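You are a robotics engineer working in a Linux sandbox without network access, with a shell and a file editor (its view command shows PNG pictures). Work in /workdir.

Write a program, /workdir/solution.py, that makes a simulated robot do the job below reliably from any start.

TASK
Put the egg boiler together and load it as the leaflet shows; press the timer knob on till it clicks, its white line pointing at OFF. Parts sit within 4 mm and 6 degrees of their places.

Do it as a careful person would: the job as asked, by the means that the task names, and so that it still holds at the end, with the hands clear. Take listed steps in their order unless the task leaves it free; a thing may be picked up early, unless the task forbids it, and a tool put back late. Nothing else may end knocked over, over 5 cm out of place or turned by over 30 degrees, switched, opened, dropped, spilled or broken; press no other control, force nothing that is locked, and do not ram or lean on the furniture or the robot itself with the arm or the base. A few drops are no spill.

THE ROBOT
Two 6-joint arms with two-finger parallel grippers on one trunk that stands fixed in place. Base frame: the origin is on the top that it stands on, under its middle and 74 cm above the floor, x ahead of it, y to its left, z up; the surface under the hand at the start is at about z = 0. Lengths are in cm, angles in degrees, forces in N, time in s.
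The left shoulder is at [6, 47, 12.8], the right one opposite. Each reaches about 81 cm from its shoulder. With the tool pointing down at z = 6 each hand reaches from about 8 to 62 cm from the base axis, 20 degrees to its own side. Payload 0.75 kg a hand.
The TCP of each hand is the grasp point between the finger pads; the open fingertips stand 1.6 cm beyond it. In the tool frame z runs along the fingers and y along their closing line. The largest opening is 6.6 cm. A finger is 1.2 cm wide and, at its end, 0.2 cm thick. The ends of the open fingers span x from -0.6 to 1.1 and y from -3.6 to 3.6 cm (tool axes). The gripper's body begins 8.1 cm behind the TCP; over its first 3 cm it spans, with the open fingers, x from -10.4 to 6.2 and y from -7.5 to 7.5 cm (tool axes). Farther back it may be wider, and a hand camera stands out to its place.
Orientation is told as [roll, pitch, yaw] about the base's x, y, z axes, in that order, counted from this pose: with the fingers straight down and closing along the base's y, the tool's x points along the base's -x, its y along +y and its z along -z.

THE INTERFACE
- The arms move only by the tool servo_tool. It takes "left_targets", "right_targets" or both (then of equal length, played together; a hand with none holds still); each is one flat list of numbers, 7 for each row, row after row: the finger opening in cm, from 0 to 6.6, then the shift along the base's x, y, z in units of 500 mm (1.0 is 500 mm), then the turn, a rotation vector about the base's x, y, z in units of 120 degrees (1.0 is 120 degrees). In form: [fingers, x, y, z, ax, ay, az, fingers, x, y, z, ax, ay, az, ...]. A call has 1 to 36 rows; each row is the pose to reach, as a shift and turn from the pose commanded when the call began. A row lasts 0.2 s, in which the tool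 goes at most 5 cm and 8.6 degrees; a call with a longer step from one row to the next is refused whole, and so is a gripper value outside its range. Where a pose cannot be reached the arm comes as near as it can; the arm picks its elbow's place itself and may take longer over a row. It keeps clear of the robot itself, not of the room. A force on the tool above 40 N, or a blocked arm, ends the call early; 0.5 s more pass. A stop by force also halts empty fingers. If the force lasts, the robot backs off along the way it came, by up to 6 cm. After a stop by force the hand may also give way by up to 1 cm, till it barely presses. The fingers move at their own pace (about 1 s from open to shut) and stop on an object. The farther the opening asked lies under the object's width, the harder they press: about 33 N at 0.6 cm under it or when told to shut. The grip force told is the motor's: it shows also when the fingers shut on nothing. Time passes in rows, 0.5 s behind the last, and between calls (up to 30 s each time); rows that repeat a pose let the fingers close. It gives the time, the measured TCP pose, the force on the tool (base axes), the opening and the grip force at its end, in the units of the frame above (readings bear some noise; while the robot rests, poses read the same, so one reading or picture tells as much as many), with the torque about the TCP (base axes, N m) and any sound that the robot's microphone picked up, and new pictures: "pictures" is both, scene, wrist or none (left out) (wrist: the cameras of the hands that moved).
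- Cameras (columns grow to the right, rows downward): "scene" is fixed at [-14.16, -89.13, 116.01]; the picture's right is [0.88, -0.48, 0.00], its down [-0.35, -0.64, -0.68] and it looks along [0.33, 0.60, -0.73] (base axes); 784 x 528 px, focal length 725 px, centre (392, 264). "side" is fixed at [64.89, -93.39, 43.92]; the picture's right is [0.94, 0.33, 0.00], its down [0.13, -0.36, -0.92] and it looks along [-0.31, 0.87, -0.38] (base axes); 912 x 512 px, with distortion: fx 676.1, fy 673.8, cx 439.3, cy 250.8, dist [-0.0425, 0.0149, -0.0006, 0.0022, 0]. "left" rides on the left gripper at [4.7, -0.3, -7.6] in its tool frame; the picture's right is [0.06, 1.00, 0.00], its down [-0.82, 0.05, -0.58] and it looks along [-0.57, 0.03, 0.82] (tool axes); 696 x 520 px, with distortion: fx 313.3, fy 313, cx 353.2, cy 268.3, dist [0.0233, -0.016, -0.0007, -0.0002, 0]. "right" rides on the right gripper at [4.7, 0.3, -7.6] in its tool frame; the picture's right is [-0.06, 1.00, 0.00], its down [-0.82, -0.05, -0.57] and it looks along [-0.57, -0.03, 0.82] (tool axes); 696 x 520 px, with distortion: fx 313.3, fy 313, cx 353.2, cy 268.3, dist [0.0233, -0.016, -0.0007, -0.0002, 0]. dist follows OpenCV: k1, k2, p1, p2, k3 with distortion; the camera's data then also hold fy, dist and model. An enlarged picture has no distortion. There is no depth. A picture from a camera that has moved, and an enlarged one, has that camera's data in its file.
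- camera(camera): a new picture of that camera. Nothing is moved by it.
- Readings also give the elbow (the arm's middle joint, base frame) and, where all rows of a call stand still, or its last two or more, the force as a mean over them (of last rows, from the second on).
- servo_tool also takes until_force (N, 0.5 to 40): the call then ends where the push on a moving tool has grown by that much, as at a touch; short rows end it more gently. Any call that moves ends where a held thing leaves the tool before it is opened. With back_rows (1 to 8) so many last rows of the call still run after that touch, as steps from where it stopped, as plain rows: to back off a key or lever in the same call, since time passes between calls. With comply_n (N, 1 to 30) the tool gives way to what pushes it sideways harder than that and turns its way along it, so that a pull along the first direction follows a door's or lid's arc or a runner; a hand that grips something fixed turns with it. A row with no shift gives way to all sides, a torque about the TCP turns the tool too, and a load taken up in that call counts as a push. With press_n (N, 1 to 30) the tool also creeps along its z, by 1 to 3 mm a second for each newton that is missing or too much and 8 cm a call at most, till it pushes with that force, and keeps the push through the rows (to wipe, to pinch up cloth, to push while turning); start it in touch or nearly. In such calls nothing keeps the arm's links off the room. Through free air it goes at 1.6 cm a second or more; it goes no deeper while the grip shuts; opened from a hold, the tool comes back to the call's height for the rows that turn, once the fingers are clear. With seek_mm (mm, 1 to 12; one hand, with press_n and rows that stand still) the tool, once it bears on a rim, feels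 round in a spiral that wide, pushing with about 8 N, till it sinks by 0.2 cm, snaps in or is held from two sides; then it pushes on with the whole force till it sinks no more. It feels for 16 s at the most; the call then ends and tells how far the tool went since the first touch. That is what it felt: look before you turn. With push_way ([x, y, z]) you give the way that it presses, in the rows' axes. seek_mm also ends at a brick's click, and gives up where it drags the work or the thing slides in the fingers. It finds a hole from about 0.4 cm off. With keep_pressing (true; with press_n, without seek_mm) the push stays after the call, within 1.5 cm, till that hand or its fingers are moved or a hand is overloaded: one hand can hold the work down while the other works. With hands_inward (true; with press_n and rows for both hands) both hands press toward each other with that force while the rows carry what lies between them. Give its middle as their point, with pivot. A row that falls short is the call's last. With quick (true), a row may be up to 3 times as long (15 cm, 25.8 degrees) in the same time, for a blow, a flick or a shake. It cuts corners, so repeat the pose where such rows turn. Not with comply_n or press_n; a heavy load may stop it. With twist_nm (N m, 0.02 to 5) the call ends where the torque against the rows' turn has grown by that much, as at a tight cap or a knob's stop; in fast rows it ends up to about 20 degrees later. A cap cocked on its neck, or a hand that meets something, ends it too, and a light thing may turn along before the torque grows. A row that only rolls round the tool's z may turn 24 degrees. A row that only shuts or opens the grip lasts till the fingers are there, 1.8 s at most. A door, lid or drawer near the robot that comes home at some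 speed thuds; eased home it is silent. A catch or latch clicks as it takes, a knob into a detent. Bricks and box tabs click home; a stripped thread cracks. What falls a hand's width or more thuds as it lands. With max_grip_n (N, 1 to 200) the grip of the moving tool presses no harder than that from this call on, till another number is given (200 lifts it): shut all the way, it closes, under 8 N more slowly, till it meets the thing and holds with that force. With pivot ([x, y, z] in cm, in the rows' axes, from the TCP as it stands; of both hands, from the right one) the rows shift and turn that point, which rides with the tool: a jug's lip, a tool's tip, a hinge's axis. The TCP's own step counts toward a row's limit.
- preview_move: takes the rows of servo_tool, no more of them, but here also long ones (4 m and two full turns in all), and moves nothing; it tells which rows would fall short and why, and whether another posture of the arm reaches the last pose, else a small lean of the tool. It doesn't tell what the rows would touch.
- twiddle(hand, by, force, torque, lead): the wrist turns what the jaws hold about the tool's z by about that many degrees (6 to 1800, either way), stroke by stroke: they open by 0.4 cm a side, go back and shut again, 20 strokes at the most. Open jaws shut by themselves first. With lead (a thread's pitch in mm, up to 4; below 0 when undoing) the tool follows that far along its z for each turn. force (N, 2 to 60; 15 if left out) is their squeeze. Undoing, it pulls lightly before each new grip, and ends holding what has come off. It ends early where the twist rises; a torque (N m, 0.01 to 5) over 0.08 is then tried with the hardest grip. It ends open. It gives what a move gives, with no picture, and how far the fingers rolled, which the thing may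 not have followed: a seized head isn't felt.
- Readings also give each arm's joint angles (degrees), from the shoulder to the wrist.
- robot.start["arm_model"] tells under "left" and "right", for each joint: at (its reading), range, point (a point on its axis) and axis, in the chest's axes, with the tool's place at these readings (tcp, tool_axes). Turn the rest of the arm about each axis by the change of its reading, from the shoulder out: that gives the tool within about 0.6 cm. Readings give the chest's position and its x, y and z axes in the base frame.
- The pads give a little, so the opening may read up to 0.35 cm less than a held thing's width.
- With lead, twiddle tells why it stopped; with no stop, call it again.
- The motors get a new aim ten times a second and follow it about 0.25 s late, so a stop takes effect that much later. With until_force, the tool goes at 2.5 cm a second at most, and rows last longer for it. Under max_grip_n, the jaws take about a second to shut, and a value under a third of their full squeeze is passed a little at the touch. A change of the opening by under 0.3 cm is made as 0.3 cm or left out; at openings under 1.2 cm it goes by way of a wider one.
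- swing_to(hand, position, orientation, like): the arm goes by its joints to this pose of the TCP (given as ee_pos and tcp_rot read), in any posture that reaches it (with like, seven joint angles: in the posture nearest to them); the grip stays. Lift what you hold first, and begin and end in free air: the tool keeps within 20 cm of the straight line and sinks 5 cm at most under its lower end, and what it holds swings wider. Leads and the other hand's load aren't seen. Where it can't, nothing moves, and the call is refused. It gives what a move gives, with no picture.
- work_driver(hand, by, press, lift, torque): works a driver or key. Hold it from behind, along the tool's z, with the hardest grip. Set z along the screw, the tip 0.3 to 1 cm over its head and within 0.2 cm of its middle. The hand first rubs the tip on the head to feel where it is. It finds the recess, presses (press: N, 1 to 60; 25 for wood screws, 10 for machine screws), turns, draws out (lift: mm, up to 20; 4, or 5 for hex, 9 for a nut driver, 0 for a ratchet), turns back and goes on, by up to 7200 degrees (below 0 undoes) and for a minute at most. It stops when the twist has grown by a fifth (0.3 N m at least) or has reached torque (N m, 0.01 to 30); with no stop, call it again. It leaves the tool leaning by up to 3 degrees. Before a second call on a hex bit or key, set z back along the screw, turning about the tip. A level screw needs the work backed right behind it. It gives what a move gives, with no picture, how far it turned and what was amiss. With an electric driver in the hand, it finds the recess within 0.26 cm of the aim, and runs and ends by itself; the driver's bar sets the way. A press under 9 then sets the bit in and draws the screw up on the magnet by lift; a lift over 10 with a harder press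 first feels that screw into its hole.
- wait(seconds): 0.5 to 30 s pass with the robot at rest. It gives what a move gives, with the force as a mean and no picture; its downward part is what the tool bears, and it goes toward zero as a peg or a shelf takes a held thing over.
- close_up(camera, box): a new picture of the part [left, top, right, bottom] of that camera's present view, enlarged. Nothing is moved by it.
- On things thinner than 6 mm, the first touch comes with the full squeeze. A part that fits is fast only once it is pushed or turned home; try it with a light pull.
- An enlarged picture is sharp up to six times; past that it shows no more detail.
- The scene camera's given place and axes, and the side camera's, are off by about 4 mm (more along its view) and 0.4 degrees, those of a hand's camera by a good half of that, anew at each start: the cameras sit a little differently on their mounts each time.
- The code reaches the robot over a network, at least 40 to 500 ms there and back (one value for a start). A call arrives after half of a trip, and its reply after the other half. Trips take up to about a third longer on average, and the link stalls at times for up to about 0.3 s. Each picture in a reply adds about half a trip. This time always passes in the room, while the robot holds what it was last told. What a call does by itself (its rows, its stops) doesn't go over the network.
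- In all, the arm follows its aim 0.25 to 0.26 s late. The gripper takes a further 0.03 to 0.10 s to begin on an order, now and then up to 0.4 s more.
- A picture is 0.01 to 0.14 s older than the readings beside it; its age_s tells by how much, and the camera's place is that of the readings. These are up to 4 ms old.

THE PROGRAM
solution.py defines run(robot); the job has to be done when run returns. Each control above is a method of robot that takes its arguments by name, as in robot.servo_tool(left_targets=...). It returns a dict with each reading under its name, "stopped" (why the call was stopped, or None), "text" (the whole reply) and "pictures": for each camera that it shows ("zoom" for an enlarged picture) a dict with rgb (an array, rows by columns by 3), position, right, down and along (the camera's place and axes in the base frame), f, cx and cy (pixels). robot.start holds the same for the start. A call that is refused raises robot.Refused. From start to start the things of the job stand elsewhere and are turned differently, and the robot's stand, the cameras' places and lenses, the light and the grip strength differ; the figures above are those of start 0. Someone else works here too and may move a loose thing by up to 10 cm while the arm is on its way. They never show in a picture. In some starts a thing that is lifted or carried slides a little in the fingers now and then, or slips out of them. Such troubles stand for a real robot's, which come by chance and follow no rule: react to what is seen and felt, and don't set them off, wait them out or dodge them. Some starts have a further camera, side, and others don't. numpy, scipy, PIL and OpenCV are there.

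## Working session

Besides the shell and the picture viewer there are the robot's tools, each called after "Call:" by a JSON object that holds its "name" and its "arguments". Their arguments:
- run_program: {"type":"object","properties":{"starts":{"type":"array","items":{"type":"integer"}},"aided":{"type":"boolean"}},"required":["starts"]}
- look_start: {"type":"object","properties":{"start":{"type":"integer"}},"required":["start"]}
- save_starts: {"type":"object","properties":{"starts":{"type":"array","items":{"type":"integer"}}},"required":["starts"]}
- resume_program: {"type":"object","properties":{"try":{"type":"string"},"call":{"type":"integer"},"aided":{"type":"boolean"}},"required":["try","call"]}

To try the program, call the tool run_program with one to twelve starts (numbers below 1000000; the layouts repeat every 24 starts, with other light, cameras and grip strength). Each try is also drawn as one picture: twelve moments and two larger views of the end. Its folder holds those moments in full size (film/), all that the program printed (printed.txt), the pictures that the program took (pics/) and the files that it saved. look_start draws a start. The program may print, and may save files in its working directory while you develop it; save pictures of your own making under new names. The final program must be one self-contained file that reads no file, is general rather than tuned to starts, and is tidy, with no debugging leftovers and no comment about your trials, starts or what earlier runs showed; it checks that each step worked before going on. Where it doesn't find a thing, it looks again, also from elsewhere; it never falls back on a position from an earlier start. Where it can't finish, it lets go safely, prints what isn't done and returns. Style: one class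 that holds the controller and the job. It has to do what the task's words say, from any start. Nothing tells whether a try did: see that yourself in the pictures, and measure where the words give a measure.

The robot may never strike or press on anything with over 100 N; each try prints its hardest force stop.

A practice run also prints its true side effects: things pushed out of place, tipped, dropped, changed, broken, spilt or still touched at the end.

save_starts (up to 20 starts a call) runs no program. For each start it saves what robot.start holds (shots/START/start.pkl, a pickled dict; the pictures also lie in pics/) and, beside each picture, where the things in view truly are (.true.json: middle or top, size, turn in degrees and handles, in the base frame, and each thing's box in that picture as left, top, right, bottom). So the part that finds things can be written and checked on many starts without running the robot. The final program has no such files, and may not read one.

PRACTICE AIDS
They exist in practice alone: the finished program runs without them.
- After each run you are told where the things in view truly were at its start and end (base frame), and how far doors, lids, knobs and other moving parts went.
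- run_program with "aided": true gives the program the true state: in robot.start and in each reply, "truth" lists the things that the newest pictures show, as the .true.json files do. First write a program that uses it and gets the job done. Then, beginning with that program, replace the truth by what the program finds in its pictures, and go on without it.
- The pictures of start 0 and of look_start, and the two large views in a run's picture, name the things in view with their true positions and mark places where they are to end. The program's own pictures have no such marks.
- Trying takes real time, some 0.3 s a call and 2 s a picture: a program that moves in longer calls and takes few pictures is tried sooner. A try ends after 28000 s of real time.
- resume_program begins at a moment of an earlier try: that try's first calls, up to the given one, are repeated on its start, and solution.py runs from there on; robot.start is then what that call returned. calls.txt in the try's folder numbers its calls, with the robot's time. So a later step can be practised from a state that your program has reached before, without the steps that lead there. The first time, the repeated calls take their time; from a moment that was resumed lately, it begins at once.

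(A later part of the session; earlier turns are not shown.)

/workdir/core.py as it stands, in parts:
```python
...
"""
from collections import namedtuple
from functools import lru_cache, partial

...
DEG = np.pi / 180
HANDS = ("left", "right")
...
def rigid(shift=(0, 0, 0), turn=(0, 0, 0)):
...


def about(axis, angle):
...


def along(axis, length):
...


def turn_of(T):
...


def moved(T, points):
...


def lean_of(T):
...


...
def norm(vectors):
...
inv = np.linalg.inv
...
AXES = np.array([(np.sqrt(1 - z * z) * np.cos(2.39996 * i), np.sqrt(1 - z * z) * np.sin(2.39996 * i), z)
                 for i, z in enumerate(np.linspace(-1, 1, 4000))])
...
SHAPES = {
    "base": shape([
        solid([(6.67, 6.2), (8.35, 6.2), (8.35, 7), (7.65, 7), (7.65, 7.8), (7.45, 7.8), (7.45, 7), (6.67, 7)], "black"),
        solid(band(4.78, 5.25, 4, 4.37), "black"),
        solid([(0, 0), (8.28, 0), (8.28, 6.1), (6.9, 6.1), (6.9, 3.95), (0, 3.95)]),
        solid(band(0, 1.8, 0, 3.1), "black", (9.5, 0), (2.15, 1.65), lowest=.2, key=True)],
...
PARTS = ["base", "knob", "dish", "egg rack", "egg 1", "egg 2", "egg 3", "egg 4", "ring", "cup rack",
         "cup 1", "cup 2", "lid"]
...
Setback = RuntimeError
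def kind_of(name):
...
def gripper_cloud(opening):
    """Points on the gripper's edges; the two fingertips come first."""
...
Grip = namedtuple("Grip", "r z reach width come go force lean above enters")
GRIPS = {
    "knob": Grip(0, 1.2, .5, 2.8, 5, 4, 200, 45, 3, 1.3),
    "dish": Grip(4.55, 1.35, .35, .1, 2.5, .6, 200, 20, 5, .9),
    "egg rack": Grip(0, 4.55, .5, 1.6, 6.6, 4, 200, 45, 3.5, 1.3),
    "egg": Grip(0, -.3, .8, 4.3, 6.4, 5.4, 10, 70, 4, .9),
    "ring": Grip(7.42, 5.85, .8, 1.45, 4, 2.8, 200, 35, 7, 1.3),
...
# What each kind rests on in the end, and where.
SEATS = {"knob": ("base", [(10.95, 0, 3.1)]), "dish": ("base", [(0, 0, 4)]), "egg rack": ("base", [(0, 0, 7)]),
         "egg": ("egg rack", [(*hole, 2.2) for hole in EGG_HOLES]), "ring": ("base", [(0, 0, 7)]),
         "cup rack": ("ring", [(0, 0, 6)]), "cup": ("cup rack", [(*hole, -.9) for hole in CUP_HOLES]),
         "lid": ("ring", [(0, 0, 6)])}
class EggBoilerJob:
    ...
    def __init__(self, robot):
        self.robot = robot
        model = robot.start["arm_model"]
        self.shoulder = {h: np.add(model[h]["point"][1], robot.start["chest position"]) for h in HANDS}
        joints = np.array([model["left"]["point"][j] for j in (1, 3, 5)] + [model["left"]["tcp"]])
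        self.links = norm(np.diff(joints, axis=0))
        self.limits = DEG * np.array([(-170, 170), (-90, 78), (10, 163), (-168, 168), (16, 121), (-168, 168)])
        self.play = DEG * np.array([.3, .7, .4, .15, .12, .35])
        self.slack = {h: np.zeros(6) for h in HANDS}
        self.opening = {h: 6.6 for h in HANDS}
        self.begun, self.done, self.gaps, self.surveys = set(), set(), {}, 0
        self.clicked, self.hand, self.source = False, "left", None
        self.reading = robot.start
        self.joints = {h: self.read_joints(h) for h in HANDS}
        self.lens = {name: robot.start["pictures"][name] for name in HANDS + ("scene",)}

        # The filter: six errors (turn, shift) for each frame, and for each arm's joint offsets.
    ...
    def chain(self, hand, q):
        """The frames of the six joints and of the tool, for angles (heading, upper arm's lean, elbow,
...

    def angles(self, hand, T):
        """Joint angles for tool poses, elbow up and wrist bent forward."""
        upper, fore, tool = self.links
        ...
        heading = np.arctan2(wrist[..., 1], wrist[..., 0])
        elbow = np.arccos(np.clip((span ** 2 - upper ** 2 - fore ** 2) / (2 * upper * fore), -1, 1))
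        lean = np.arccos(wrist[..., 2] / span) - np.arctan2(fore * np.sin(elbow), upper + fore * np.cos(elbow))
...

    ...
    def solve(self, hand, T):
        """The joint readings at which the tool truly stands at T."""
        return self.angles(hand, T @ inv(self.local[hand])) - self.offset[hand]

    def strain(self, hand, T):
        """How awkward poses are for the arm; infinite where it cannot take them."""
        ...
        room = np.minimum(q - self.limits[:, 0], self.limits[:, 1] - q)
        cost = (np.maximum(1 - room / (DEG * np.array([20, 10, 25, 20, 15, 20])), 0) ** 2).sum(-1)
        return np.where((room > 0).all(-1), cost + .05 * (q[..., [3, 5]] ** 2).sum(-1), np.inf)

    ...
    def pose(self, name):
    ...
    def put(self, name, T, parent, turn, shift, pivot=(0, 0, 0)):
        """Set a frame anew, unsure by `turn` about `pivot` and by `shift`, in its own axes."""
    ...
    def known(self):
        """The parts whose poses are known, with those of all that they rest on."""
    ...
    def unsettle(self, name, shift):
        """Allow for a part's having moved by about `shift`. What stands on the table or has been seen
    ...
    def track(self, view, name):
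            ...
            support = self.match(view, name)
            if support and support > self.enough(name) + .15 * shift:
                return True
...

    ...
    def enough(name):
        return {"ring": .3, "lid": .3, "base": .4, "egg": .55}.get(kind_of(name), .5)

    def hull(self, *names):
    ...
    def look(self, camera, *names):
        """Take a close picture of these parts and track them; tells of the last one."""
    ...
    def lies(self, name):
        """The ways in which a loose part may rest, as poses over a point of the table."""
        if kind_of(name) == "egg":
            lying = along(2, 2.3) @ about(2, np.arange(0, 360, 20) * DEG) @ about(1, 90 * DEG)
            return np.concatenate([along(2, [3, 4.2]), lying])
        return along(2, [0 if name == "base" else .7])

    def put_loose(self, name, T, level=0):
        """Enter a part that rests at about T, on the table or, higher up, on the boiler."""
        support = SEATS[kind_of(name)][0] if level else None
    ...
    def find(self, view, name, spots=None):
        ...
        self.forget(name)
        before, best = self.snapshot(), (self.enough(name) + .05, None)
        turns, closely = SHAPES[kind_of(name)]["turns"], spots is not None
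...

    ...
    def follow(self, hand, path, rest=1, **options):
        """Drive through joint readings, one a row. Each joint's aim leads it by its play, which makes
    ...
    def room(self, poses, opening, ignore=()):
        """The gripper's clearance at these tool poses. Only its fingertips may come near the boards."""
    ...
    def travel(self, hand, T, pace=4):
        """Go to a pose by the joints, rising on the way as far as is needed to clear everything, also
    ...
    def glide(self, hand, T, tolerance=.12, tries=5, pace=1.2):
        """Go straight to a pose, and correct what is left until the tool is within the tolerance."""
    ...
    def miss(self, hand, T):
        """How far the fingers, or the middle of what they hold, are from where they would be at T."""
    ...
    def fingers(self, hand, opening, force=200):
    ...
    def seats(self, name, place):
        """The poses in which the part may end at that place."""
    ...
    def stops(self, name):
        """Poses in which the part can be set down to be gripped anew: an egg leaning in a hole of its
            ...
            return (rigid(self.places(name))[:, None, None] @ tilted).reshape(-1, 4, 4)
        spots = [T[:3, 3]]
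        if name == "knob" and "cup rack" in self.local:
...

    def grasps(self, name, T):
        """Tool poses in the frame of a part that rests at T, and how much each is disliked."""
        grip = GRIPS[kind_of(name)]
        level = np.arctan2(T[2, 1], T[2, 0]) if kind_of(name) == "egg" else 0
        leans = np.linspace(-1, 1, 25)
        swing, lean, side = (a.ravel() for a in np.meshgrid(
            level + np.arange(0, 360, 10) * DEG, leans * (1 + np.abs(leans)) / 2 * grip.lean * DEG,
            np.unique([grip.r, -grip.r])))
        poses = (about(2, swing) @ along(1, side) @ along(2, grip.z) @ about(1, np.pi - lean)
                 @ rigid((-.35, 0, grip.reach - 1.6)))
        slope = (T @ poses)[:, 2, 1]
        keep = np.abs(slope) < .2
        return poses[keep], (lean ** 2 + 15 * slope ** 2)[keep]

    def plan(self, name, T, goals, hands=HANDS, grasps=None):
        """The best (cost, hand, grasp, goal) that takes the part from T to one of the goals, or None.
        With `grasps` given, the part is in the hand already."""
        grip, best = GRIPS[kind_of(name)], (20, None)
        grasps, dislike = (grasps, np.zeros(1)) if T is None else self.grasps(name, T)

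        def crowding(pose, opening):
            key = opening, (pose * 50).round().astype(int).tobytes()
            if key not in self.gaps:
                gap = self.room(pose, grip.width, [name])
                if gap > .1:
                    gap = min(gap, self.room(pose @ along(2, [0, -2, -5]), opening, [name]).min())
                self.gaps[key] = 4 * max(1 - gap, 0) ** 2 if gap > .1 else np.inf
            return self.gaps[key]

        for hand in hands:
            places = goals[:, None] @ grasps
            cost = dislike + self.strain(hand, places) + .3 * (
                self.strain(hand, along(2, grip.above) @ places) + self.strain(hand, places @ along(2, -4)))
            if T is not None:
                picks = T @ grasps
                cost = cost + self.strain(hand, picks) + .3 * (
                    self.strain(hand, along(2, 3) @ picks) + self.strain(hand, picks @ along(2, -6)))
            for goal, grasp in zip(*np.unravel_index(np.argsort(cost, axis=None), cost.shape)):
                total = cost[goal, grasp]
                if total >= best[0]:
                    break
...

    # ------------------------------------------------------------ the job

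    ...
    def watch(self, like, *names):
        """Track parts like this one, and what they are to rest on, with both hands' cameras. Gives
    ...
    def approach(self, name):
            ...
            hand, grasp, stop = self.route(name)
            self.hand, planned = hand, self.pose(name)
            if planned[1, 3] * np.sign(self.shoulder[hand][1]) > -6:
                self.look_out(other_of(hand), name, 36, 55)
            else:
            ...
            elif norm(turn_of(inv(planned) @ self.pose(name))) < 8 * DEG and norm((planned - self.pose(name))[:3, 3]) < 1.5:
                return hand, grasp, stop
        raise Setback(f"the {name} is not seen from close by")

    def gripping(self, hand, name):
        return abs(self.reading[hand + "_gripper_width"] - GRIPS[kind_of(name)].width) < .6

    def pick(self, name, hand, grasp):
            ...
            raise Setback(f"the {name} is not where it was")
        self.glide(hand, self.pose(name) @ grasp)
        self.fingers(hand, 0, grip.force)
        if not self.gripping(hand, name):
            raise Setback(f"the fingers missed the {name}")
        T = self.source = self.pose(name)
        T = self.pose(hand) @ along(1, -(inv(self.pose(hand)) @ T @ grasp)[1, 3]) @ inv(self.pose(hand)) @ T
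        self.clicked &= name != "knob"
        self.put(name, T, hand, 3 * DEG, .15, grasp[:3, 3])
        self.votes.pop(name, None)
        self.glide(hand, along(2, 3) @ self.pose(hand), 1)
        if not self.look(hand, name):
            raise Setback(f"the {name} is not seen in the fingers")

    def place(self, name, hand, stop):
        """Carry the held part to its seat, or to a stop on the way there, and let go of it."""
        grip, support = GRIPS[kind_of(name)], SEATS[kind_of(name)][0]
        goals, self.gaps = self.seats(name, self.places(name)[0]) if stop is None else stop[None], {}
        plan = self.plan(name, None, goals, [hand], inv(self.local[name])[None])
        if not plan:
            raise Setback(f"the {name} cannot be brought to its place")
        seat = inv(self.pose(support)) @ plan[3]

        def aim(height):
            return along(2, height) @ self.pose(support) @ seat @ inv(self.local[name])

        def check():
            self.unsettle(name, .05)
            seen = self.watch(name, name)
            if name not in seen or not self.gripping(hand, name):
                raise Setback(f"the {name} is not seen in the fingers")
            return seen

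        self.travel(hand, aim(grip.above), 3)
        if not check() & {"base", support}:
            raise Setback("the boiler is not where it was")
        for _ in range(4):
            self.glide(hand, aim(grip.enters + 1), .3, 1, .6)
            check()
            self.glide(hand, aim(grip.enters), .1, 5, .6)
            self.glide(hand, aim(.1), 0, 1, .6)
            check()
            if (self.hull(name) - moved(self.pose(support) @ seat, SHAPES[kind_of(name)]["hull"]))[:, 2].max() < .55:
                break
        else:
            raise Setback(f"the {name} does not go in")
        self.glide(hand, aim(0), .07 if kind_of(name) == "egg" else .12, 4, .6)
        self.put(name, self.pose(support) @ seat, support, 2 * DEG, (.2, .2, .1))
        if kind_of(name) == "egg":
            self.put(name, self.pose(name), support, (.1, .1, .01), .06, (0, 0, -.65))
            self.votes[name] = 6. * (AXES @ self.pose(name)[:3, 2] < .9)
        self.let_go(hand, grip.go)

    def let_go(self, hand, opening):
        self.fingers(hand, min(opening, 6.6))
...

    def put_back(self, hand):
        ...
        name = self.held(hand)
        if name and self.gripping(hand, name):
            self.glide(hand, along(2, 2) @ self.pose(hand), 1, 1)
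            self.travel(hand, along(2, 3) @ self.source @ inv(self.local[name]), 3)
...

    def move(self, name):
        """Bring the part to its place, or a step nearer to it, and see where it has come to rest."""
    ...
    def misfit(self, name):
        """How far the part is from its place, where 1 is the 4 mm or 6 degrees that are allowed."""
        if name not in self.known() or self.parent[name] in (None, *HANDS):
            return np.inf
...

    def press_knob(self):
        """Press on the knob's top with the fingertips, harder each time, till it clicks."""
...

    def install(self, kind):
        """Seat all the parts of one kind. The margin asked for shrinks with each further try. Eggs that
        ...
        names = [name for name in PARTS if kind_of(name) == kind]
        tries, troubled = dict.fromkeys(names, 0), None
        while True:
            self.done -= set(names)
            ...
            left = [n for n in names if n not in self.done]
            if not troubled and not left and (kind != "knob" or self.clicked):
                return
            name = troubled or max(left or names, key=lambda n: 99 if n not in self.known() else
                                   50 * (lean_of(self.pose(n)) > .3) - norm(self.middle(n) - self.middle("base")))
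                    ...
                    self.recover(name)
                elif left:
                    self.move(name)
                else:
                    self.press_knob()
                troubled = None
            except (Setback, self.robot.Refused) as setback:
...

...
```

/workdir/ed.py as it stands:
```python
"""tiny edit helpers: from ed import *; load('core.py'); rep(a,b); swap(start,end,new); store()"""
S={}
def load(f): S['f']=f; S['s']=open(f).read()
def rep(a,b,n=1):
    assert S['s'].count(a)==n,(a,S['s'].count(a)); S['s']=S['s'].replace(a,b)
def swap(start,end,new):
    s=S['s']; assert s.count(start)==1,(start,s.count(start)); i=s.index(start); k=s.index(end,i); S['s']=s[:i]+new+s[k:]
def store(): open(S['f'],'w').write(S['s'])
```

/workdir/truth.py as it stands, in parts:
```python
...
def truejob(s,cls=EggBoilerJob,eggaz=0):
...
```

```bash
cd /workdir; cat > /tmp/e.py <<'E'
from ed import *
load('core.py')
rep('from collections import namedtuple\n','import heapq\nfrom collections import namedtuple\n')
rep('(-90, 78), (10, 163)','(-90, 78), (20, 163)')
rep('np.array([20, 10, 25, 20, 15, 20])','np.array([20, 10, 22, 20, 15, 20])')
rep('''    def angles(self, hand, T):
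        """Joint angles for tool poses, elbow up and wrist bent forward."""''','''    def angles(self, hand, T, least=0):
        """Joint angles for tool poses, with the wrist bent forward and the elbow up and bent by `least` or more."""''')
rep('''(2 * upper * fore), -1, 1))''','''(2 * upper * fore), -1, np.cos(least)))''')
rep('''        """The joint readings at which the tool truly stands at T."""
        return self.angles(hand, T @ inv(self.local[hand])) - self.offset[hand]''','''        """The joint readings at which the tool truly stands at T. The elbow never straightens, or it might flip."""
        return self.angles(hand, T @ inv(self.local[hand]), 14 * DEG) - self.offset[hand]''')
rep('''self.gaps, self.surveys = set(), set(), {}, 0''','''self.gaps, self.surveys, self.tried = set(), set(), {}, 0, []''')
rep('''(10.95, 0, 3.1)''','''(10.87, 0, 3.05)''')
rep('''"egg": Grip(0, -.3, .8, 4.3, 6.4, 5.4, 10, 70, 4, .9)''','''"egg": Grip(0, -.3, .8, 4.3, 6.5, 5.4, 10, 55, 4, .9)''')
rep('''support > self.enough(name) + .15 * shift:''','''support > self.enough(name) + .25 * shift - .07:''')
rep('''"egg": .55}''','''"egg": .5}''')
rep('''(self.enough(name) + .05, None)''','''(self.enough(name) + (.1 if kind_of(name) == "egg" else .05), None)''')
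swap('''        if kind_of(name) == "egg":
            leans = np.arange(25''','''        spots = [T[:3, 3]]''','''        if kind_of(name) == "egg":
            leans = DEG * np.array([25, 45, 65, 90])
            leans = leans[(leans < max(lean_of(T) - 15 * DEG, 26 * DEG)) | (lean_of(T) > 75 * DEG)]
            tilted = along(0, .5 * np.sin(1.75 * leans)) @ about(1, leans)
            tilted = turns[:, None, None] @ tilted[:, None] @ about(2, np.array([0, np.pi]) - np.arctan2(T[2, 1], -T[2, 0]))
            return (rigid(self.places(name))[:, None] @ tilted[:, :, 0].reshape(-1, 4, 4)).reshape(-1, 4, 4)
''')
rep('''            tilted = along(0, .5 * np.sin(1.75 * leans)) @ about(1, leans)
            tilted = turns[:, None, None] @ tilted[:, None] @ about(2, np.array([0, np.pi]) - np.arctan2(T[2, 1], -T[2, 0]))
            return (rigid(self.places(name))[:, None] @ tilted[:, :, 0].reshape(-1, 4, 4)).reshape(-1, 4, 4)
''','''            tilted = along(0, -.5 * np.sin(1.75 * leans)) @ about(1, -leans) @ about(2, -np.arctan2(T[2, 1], T[2, 0]))
            return (rigid(self.places(name))[:, None, None] @ turns[:, None] @ tilted).reshape(-1, 4, 4)
''')
swap('''    def grasps(self, name, T):''','''    # ------------------------------------------------------------ the job''','''    def grasps(self, name, T):
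        """Tool poses in the frame of a part that rests at T, and how much each is disliked. The fingers close
        on the level; so they may take a lying egg askew or by its ends."""
        grip = GRIPS[kind_of(name)]
        frame = along(2, grip.z)
        if kind_of(name) == "egg":
            frame = inv(T) @ rigid((T @ frame)[:3, 3]) @ about(2, np.arctan2(T[1, 2], T[0, 2]))
        leans = np.linspace(-1, 1, 25)
        swing, lean, side = (a.ravel() for a in np.meshgrid(
            np.arange(0, 360, 10) * DEG, leans * (1 + np.abs(leans)) / 2 * grip.lean * DEG, np.unique([grip.r, -grip.r])))
        poses = frame @ about(2, swing) @ along(1, side) @ about(1, np.pi - lean) @ rigid((-.35, 0, grip.reach - 1.6))
        skew = np.abs(poses[:, 2, 1])
        dislike = 12 * np.minimum(skew, .55) ** 2
        for tried in self.tried:
            apart = norm(turn_of(T @ poses @ inv(tried))) / .4 + norm((T @ poses - tried)[:, :3, 3]) / 4
            dislike += 3 * np.exp(-apart ** 2)
        keep = (skew < .55) | (skew > .93)
        return poses[keep], dislike[keep]

    def awkwardness(self, hand, poses, above, behind):
        """The cost of gripping or letting go at these poses, and of the ways there from above and behind."""
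        return (self.strain(hand, poses) + lean_of(poses @ about(1, np.pi)) ** 2 / 2 + 15 * poses[..., 2, 1] ** 2
                + .3 * (self.strain(hand, along(2, above) @ poses) + self.strain(hand, poses @ along(2, -behind))))

    def crowding(self, hand, name, T, opening):
        """The cost of a tool pose's nearness to other things, and to the zone round the arm's foot that the
        robot keeps out of."""
        key = hand, opening, (T * 50).round().astype(int).tobytes()
        if key not in self.gaps:
            points = moved(self.chain(hand, self.solve(hand, T))[-1], gripper_cloud(6.6)) - self.shoulder[hand] * (1, 1, 0)
            gap = (norm(np.maximum(np.abs(points) - (3.2, 2.4, 3.9), 0)).min() - 8) / 1.5
            if gap > .1:
                gap = min(gap, self.room(T, GRIPS[kind_of(name)].width, [name]))
            if gap > .1:
                gap = min(gap, self.room(T @ along(2, [0, -2, -5]), opening, [name]).min())
            self.gaps[key] = 4 * max(1 - gap, 0) ** 2 if gap > .1 else np.inf
        return self.gaps[key]

    def plans(self, name, T, goals, hands=HANDS, limit=20):
        """Yields (cost, hand, index of the goal, grasp) that take the part from T to a goal, the best first.
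        Without T the part is in the hand already."""
        grip, ready = GRIPS[kind_of(name)], []
        grasps, dislike = (inv(self.local[name])[None], 0) if T is None else self.grasps(name, T)
        places = goals[:, None] @ grasps
        cost = np.array([dislike + self.awkwardness(hand, places, grip.above, 4)
                         + (0 if T is None else self.awkwardness(hand, T @ grasps, 3, 6)) for hand in hands])
        for h, goal, grasp in zip(*np.unravel_index(np.argsort(cost, axis=None)[:(cost < limit).sum()], cost.shape)):
            total = cost[h, goal, grasp]
            while ready and ready[0][0] <= total:
                *best, index = heapq.heappop(ready)
                yield *best, grasps[index]
            if T is not None:
                total += self.crowding(hands[h], name, T @ grasps[grasp], grip.come)
            if total < limit:
                total += self.crowding(hands[h], name, places[goal, grasp], grip.go)
            if total < limit:
                heapq.heappush(ready, (total, hands[h], goal, grasp))
        yield from ((*best, grasps[index]) for *best, index in sorted(ready))

    def route(self, name):
        """The next move for the part: (hand, grasp, stop), with no stop where it goes straight to its seat."""
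        seats, stops, self.gaps, weighed = self.seats(name, self.places(name)[0]), self.stops(name), {}, {}
        best = next(((cost, hand, grasp, None) for cost, hand, _, grasp in self.plans(name, self.pose(name), seats)), (np.inf,))
        for cost, hand, k, grasp in self.plans(name, self.pose(name), stops) if best[0] > 4 else ():
            if cost + 3 > best[0] or np.isfinite(list(weighed.values())).sum() > 5:
                break
            if k not in weighed:
                onward = self.seats(name, stops[k, :3, 3]) if kind_of(name) == "egg" else seats
                weighed[k] = next(self.plans(name, stops[k], onward, limit=10), (np.inf,))[0]
                if cost + weighed[k] + 2 < best[0]:
                    best = cost + weighed[k] + 2, hand, grasp, stops[k]
        if len(best) == 1:
            raise Setback(f"no grasp brings the {name} to its place")
        return best[1:]

''')
rep('''            self.hand, planned = hand, self.pose(name)
''','''            self.hand, planned = hand, self.pose(name)
            self.tried.append(planned @ grasp)
''')
rep('''                return hand, grasp, stop
        raise''','''                return hand, grasp, stop
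            else:
                self.tried.pop()
        raise''')
rep('''        return abs(self.reading[hand + "_gripper_width"] - GRIPS[kind_of(name)].width) < .6
''','''        over = self.reading[hand + "_gripper_width"] - GRIPS[kind_of(name)].width
        return -.6 < over < (1.7 if kind_of(name) == "egg" else .6)
''')
rep('''        self.glide(hand, self.pose(name) @ grasp)
        self.fingers(hand, 0, grip.force)''','''        self.glide(hand, self.pose(name) @ grasp)
        if self.miss(hand, self.pose(name) @ grasp) > .5:
            raise Setback(f"the hand does not get to the {name}")
        self.fingers(hand, 0, grip.force)''')
rep('''        self.clicked &= name != "knob"
''','')
rep('''        self.glide(hand, along(2, 3) @ self.pose(hand), 1)
        if not self.look(hand, name):''','''        if not self.fast(name):
            self.glide(hand, along(2, 3) @ self.pose(hand), 1)
        if not self.look(hand, name):''')
swap('''    def place(self, name, hand, stop):''','''    def let_go(self''','''    def place(self, name, hand, stop):
        """Carry the held part to its seat, or to a stop on the way there, and let go of it."""
        grip, support = GRIPS[kind_of(name)], SEATS[kind_of(name)][0]
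        goals, self.gaps = self.seats(name, self.places(name)[0]) if stop is None else stop[None], {}
        plan = next(self.plans(name, None, goals, [hand]), None)
        if not plan:
            raise Setback(f"the {name} cannot be brought to its place")
        seat, pressed = inv(self.pose(support)) @ goals[plan[2]], name == "knob" and stop is None

        def aim(height):
            return along(2, height) @ self.pose(support) @ seat @ inv(self.local[name])

        def check():
            """Tells how far the part's highest corner is over its place."""
            self.unsettle(name, .05)
            seen = self.watch(name, name)
            if name not in seen or not self.gripping(hand, name):
                raise Setback(f"the {name} is not seen in the fingers")
            if not seen & {"base", support}:
                raise Setback("the boiler is not where it was")
            return (self.hull(name) - moved(self.pose(support) @ seat, SHAPES[kind_of(name)]["hull"]))[:, 2].max()

        def lower():
            self.glide(hand, aim(grip.enters + 1), .3, 1, .6)
            check()
            self.glide(hand, aim(grip.enters), .1, 5, .6)
            self.glide(hand, aim(.1), 0, 1, .6)
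            if pressed:
                self.press(hand, 6)
            return check() < (.4 if pressed else .55)

        if not self.fast(name):
            self.travel(hand, aim(grip.above), 3)
            check()
            if not any(lower() for _ in range(4)):
                raise Setback(f"the {name} does not go in")
        if pressed:
            for force in (12, 18, 25, 33, 38):
                if not self.clicked:
                    self.press(hand, force)
            check()
        self.glide(hand, aim(0), .07 if kind_of(name) in ("egg", "knob") else .12, 4, .6)
        self.put(name, self.pose(support) @ seat, support, 2 * DEG, (.2, .2, .1))
        if kind_of(name) == "egg":
            self.put(name, self.pose(name), support, (.1, .1, .01), .06 if stop is None else .3, (0, 0, -.65))
            self.votes[name] = 6. * (AXES @ self.pose(name)[:3, 2] < .9)
        self.let_go(hand, max(grip.go, self.reading[hand + "_gripper_width"] + .5))

    def press(self, hand, force):
        self.follow(hand, [self.joints[hand]] * 10, press_n=force, push_way=[0, 0, -1])

    def fast(self, name):
        """Whether this is the knob and has clicked on, so that it may be turned but not lifted."""
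        return name == "knob" and self.clicked

''')
rep('''        if name and self.gripping(hand, name):
            self.glide''','''        if name and self.gripping(hand, name) and not self.fast(name):
            self.glide''')
swap('''    def press_knob(self):''','''    def install(self''','')
rep('''        if name not in self.known() or self.parent[name] in (None, *HANDS):''','''        if name not in self.known() or self.parent[name] in (None, *HANDS) or name == "knob" and not self.clicked:''')
rep('''            if not troubled and not left and (kind != "knob" or self.clicked):''','''            if not troubled and not left:''')
rep('''max(left or names, key''','''max(left, key''')
rep('''                elif left:
                    self.move(name)
                else:
                    self.press_knob()
''','''                else:
                    self.move(name)
''')
rep('''        tries, troubled = dict.fromkeys(names, 0), None
''','''        tries, troubled, self.tried = dict.fromkeys(names, 0), None, []
''')
store()
E
python3 /tmp/e.py; cat > t2.py <<'E'
from truth import *
import time,sys
f=lambda T:round(np.degrees(np.arccos(min(1,-T[2,2]))))
only='-e' in sys.argv; args=[a for a in sys.argv[1:] if a!='-e']
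for az in map(float,args[0].split(',')):
  for s in map(int,args[1:]):
    j=truejob(s,eggaz=az*DEG); out=[]
    eggs=sorted([n for n in j.known() if kind_of(n)=='egg'],key=lambda n:j.pose(n)[2,2])
    for n in PARTS[1:4]+eggs+PARTS[8:]:
        if n not in j.local:
            out.append(n+' unseen'); j.put(n,rigid((30,20,1)),None,.01,.1); j.put(n,j.seats(n,j.places(n)[0])[0],None,.01,.1); j.done.add(n); continue
        o=n; show=not only or lean_of(j.pose(n))>.5
        for k in range(4*show):
            t=time.time()
            try: h,G,goal=j.route(n)
            except RuntimeError: o+=' NONE'; break
            t=time.time()-t; goals=j.seats(n,j.places(n)[0]) if goal is None else goal[None]; p=next(j.plans(n,j.pose(n),goals))
            o+=' %s %.1f %d>%d'%(h[0],p[0],f(j.pose(n)@p[3]),f(goals[p[2]]@p[3]))+(' sk%.1f'%abs(G[2,1]) if abs(G[2,1])>.1 else '')+(' (%.0fs)'%t if t>3 else '')
            if goal is None: break
            j.put(n,goal,None,.01,.1); o+=' STOP%d'%np.degrees(lean_of(goal))
        if show: out.append(o)
        j.put(n,j.seats(n,j.places(n)[0])[0],None,.01,.1); j.done.add(n)
    print(int(az),s,' | '.join(out),flush=True)
E
export OMP_NUM_THREADS=1; (timeout 550 python3 t2.py 0,60,120,180,240,300 0 10 -e > /tmp/a.txt 2>&1 &); timeout 550 python3 t2.py 180 1 17 23 7 12 16 ; sleep 20; cat /tmp/a.txt
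```

```text
180 1 knob NONE | dish r 1.8 0>0 (6s) | egg rack l 0.1 17>17 | egg 1 l 1.5 21>21 | egg 2 l 1.2 21>21 | egg 4 l 0.9 16>16 | egg 3 l 0.4 0>0 | ring l 0.1 13>13 | cup rack r 0.2 19>19 | cup 1 l 2.5 25>25 | cup 2 l 1.7 7>7 | lid r 0.3 31>31
180 17 knob r 3.0 45>45 | dish r 1.7 0>0 (6s) | egg rack l 0.0 7>7 | egg 1 l 4.3 12>14 sk0.9 (37s) STOP89 r 1.5 31>59 | egg 2 l 0.8 12>12 | egg 3 l 0.5 0>0 | egg 4 l 0.4 0>0 | ring l 0.0 5>5 | cup rack r 0.1 15>15 | cup 1 l 2.1 17>17 | cup 2 l 1.3 0>0 | lid r 0.2 21>21
180 23 knob NONE | dish r 1.8 0>0 (5s) | egg rack l 0.0 10>10 | egg 4 l 0.2 0>5 (23s) STOP89 r 1.5 36>54 | egg 1 l 1.9 12>12 | egg 2 l 1.0 16>16 | egg 3 l 0.4 0>0 | ring l 0.0 5>5 | cup rack r 0.1 19>19 | cup 1 l 2.1 17>17 | cup 2 l 1.3 0>0 | lid r 0.3 25>25
180 7 knob r 0.9 10>10 | dish NONE | egg rack l 0.0 10>10 | egg 1 l 1.0 16>16 | egg 2 l 1.0 16>16 | egg 3 l 0.7 9>9 | egg 4 l 0.4 0>0 | ring l 0.0 8>8 | cup rack l 0.3 28>28 | cup 1 l 2.3 21>21 | cup 2 l 1.5 4>4 | lid r 0.8 42>42
180 12 knob r 0.6 0>0 | dish r 1.8 0>0 (6s) | egg rack l 0.1 13>13 | egg 1 l 1.4 21>21 | egg 2 l 1.2 21>21 | egg 3 l 0.7 9>9 | egg 4 l 0.4 0>0 | ring l 0.1 10>10 | cup rack r 0.1 19>19 | cup 1 l 2.4 21>21 | cup 2 l 1.5 4>4 | lid r 0.3 25>25
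180 16 knob r 2.8 7>7 | dish r 1.7 0>0 (6s) | egg rack l 0.2 21>21 | egg 2 l 1.3 31>43 | egg 1 l 1.6 31>31 | egg 3 l 1.2 21>21 | egg 4 l 0.6 9>9 | ring l 0.2 19>19 | cup rack r 0.1 11>11 | cup 1 l 2.9 30>30 | cup 2 l 2.1 17>17 | lid r 0.2 21>21
0 0 egg 1 l 6.6 21>25 sk1.0 (21s) STOP89 r 1.7 36>54 | egg 3 l 0.4 2>2 (18s) STOP89 l 1.5 36>54
0 10 egg 1 l 1.5 25>36 sk0.2 (35s) STOP89 r 2.1 42>48 | egg 2 l 0.2 9>11 (20s) STOP89 l 1.5 36>54
60 0 egg 1 l 1.9 21>32 sk0.2 (31s) STOP89 r 1.9 36>54 | egg 3 l 0.1 2>2 (19s) STOP89 l 1.5 36>54
60 10 egg 1 l 6.4 25>35 sk0.5 (18s) STOP89 r 1.7 36>54 | egg 2 l 6.2 42>47 sk0.2 (16s)
```

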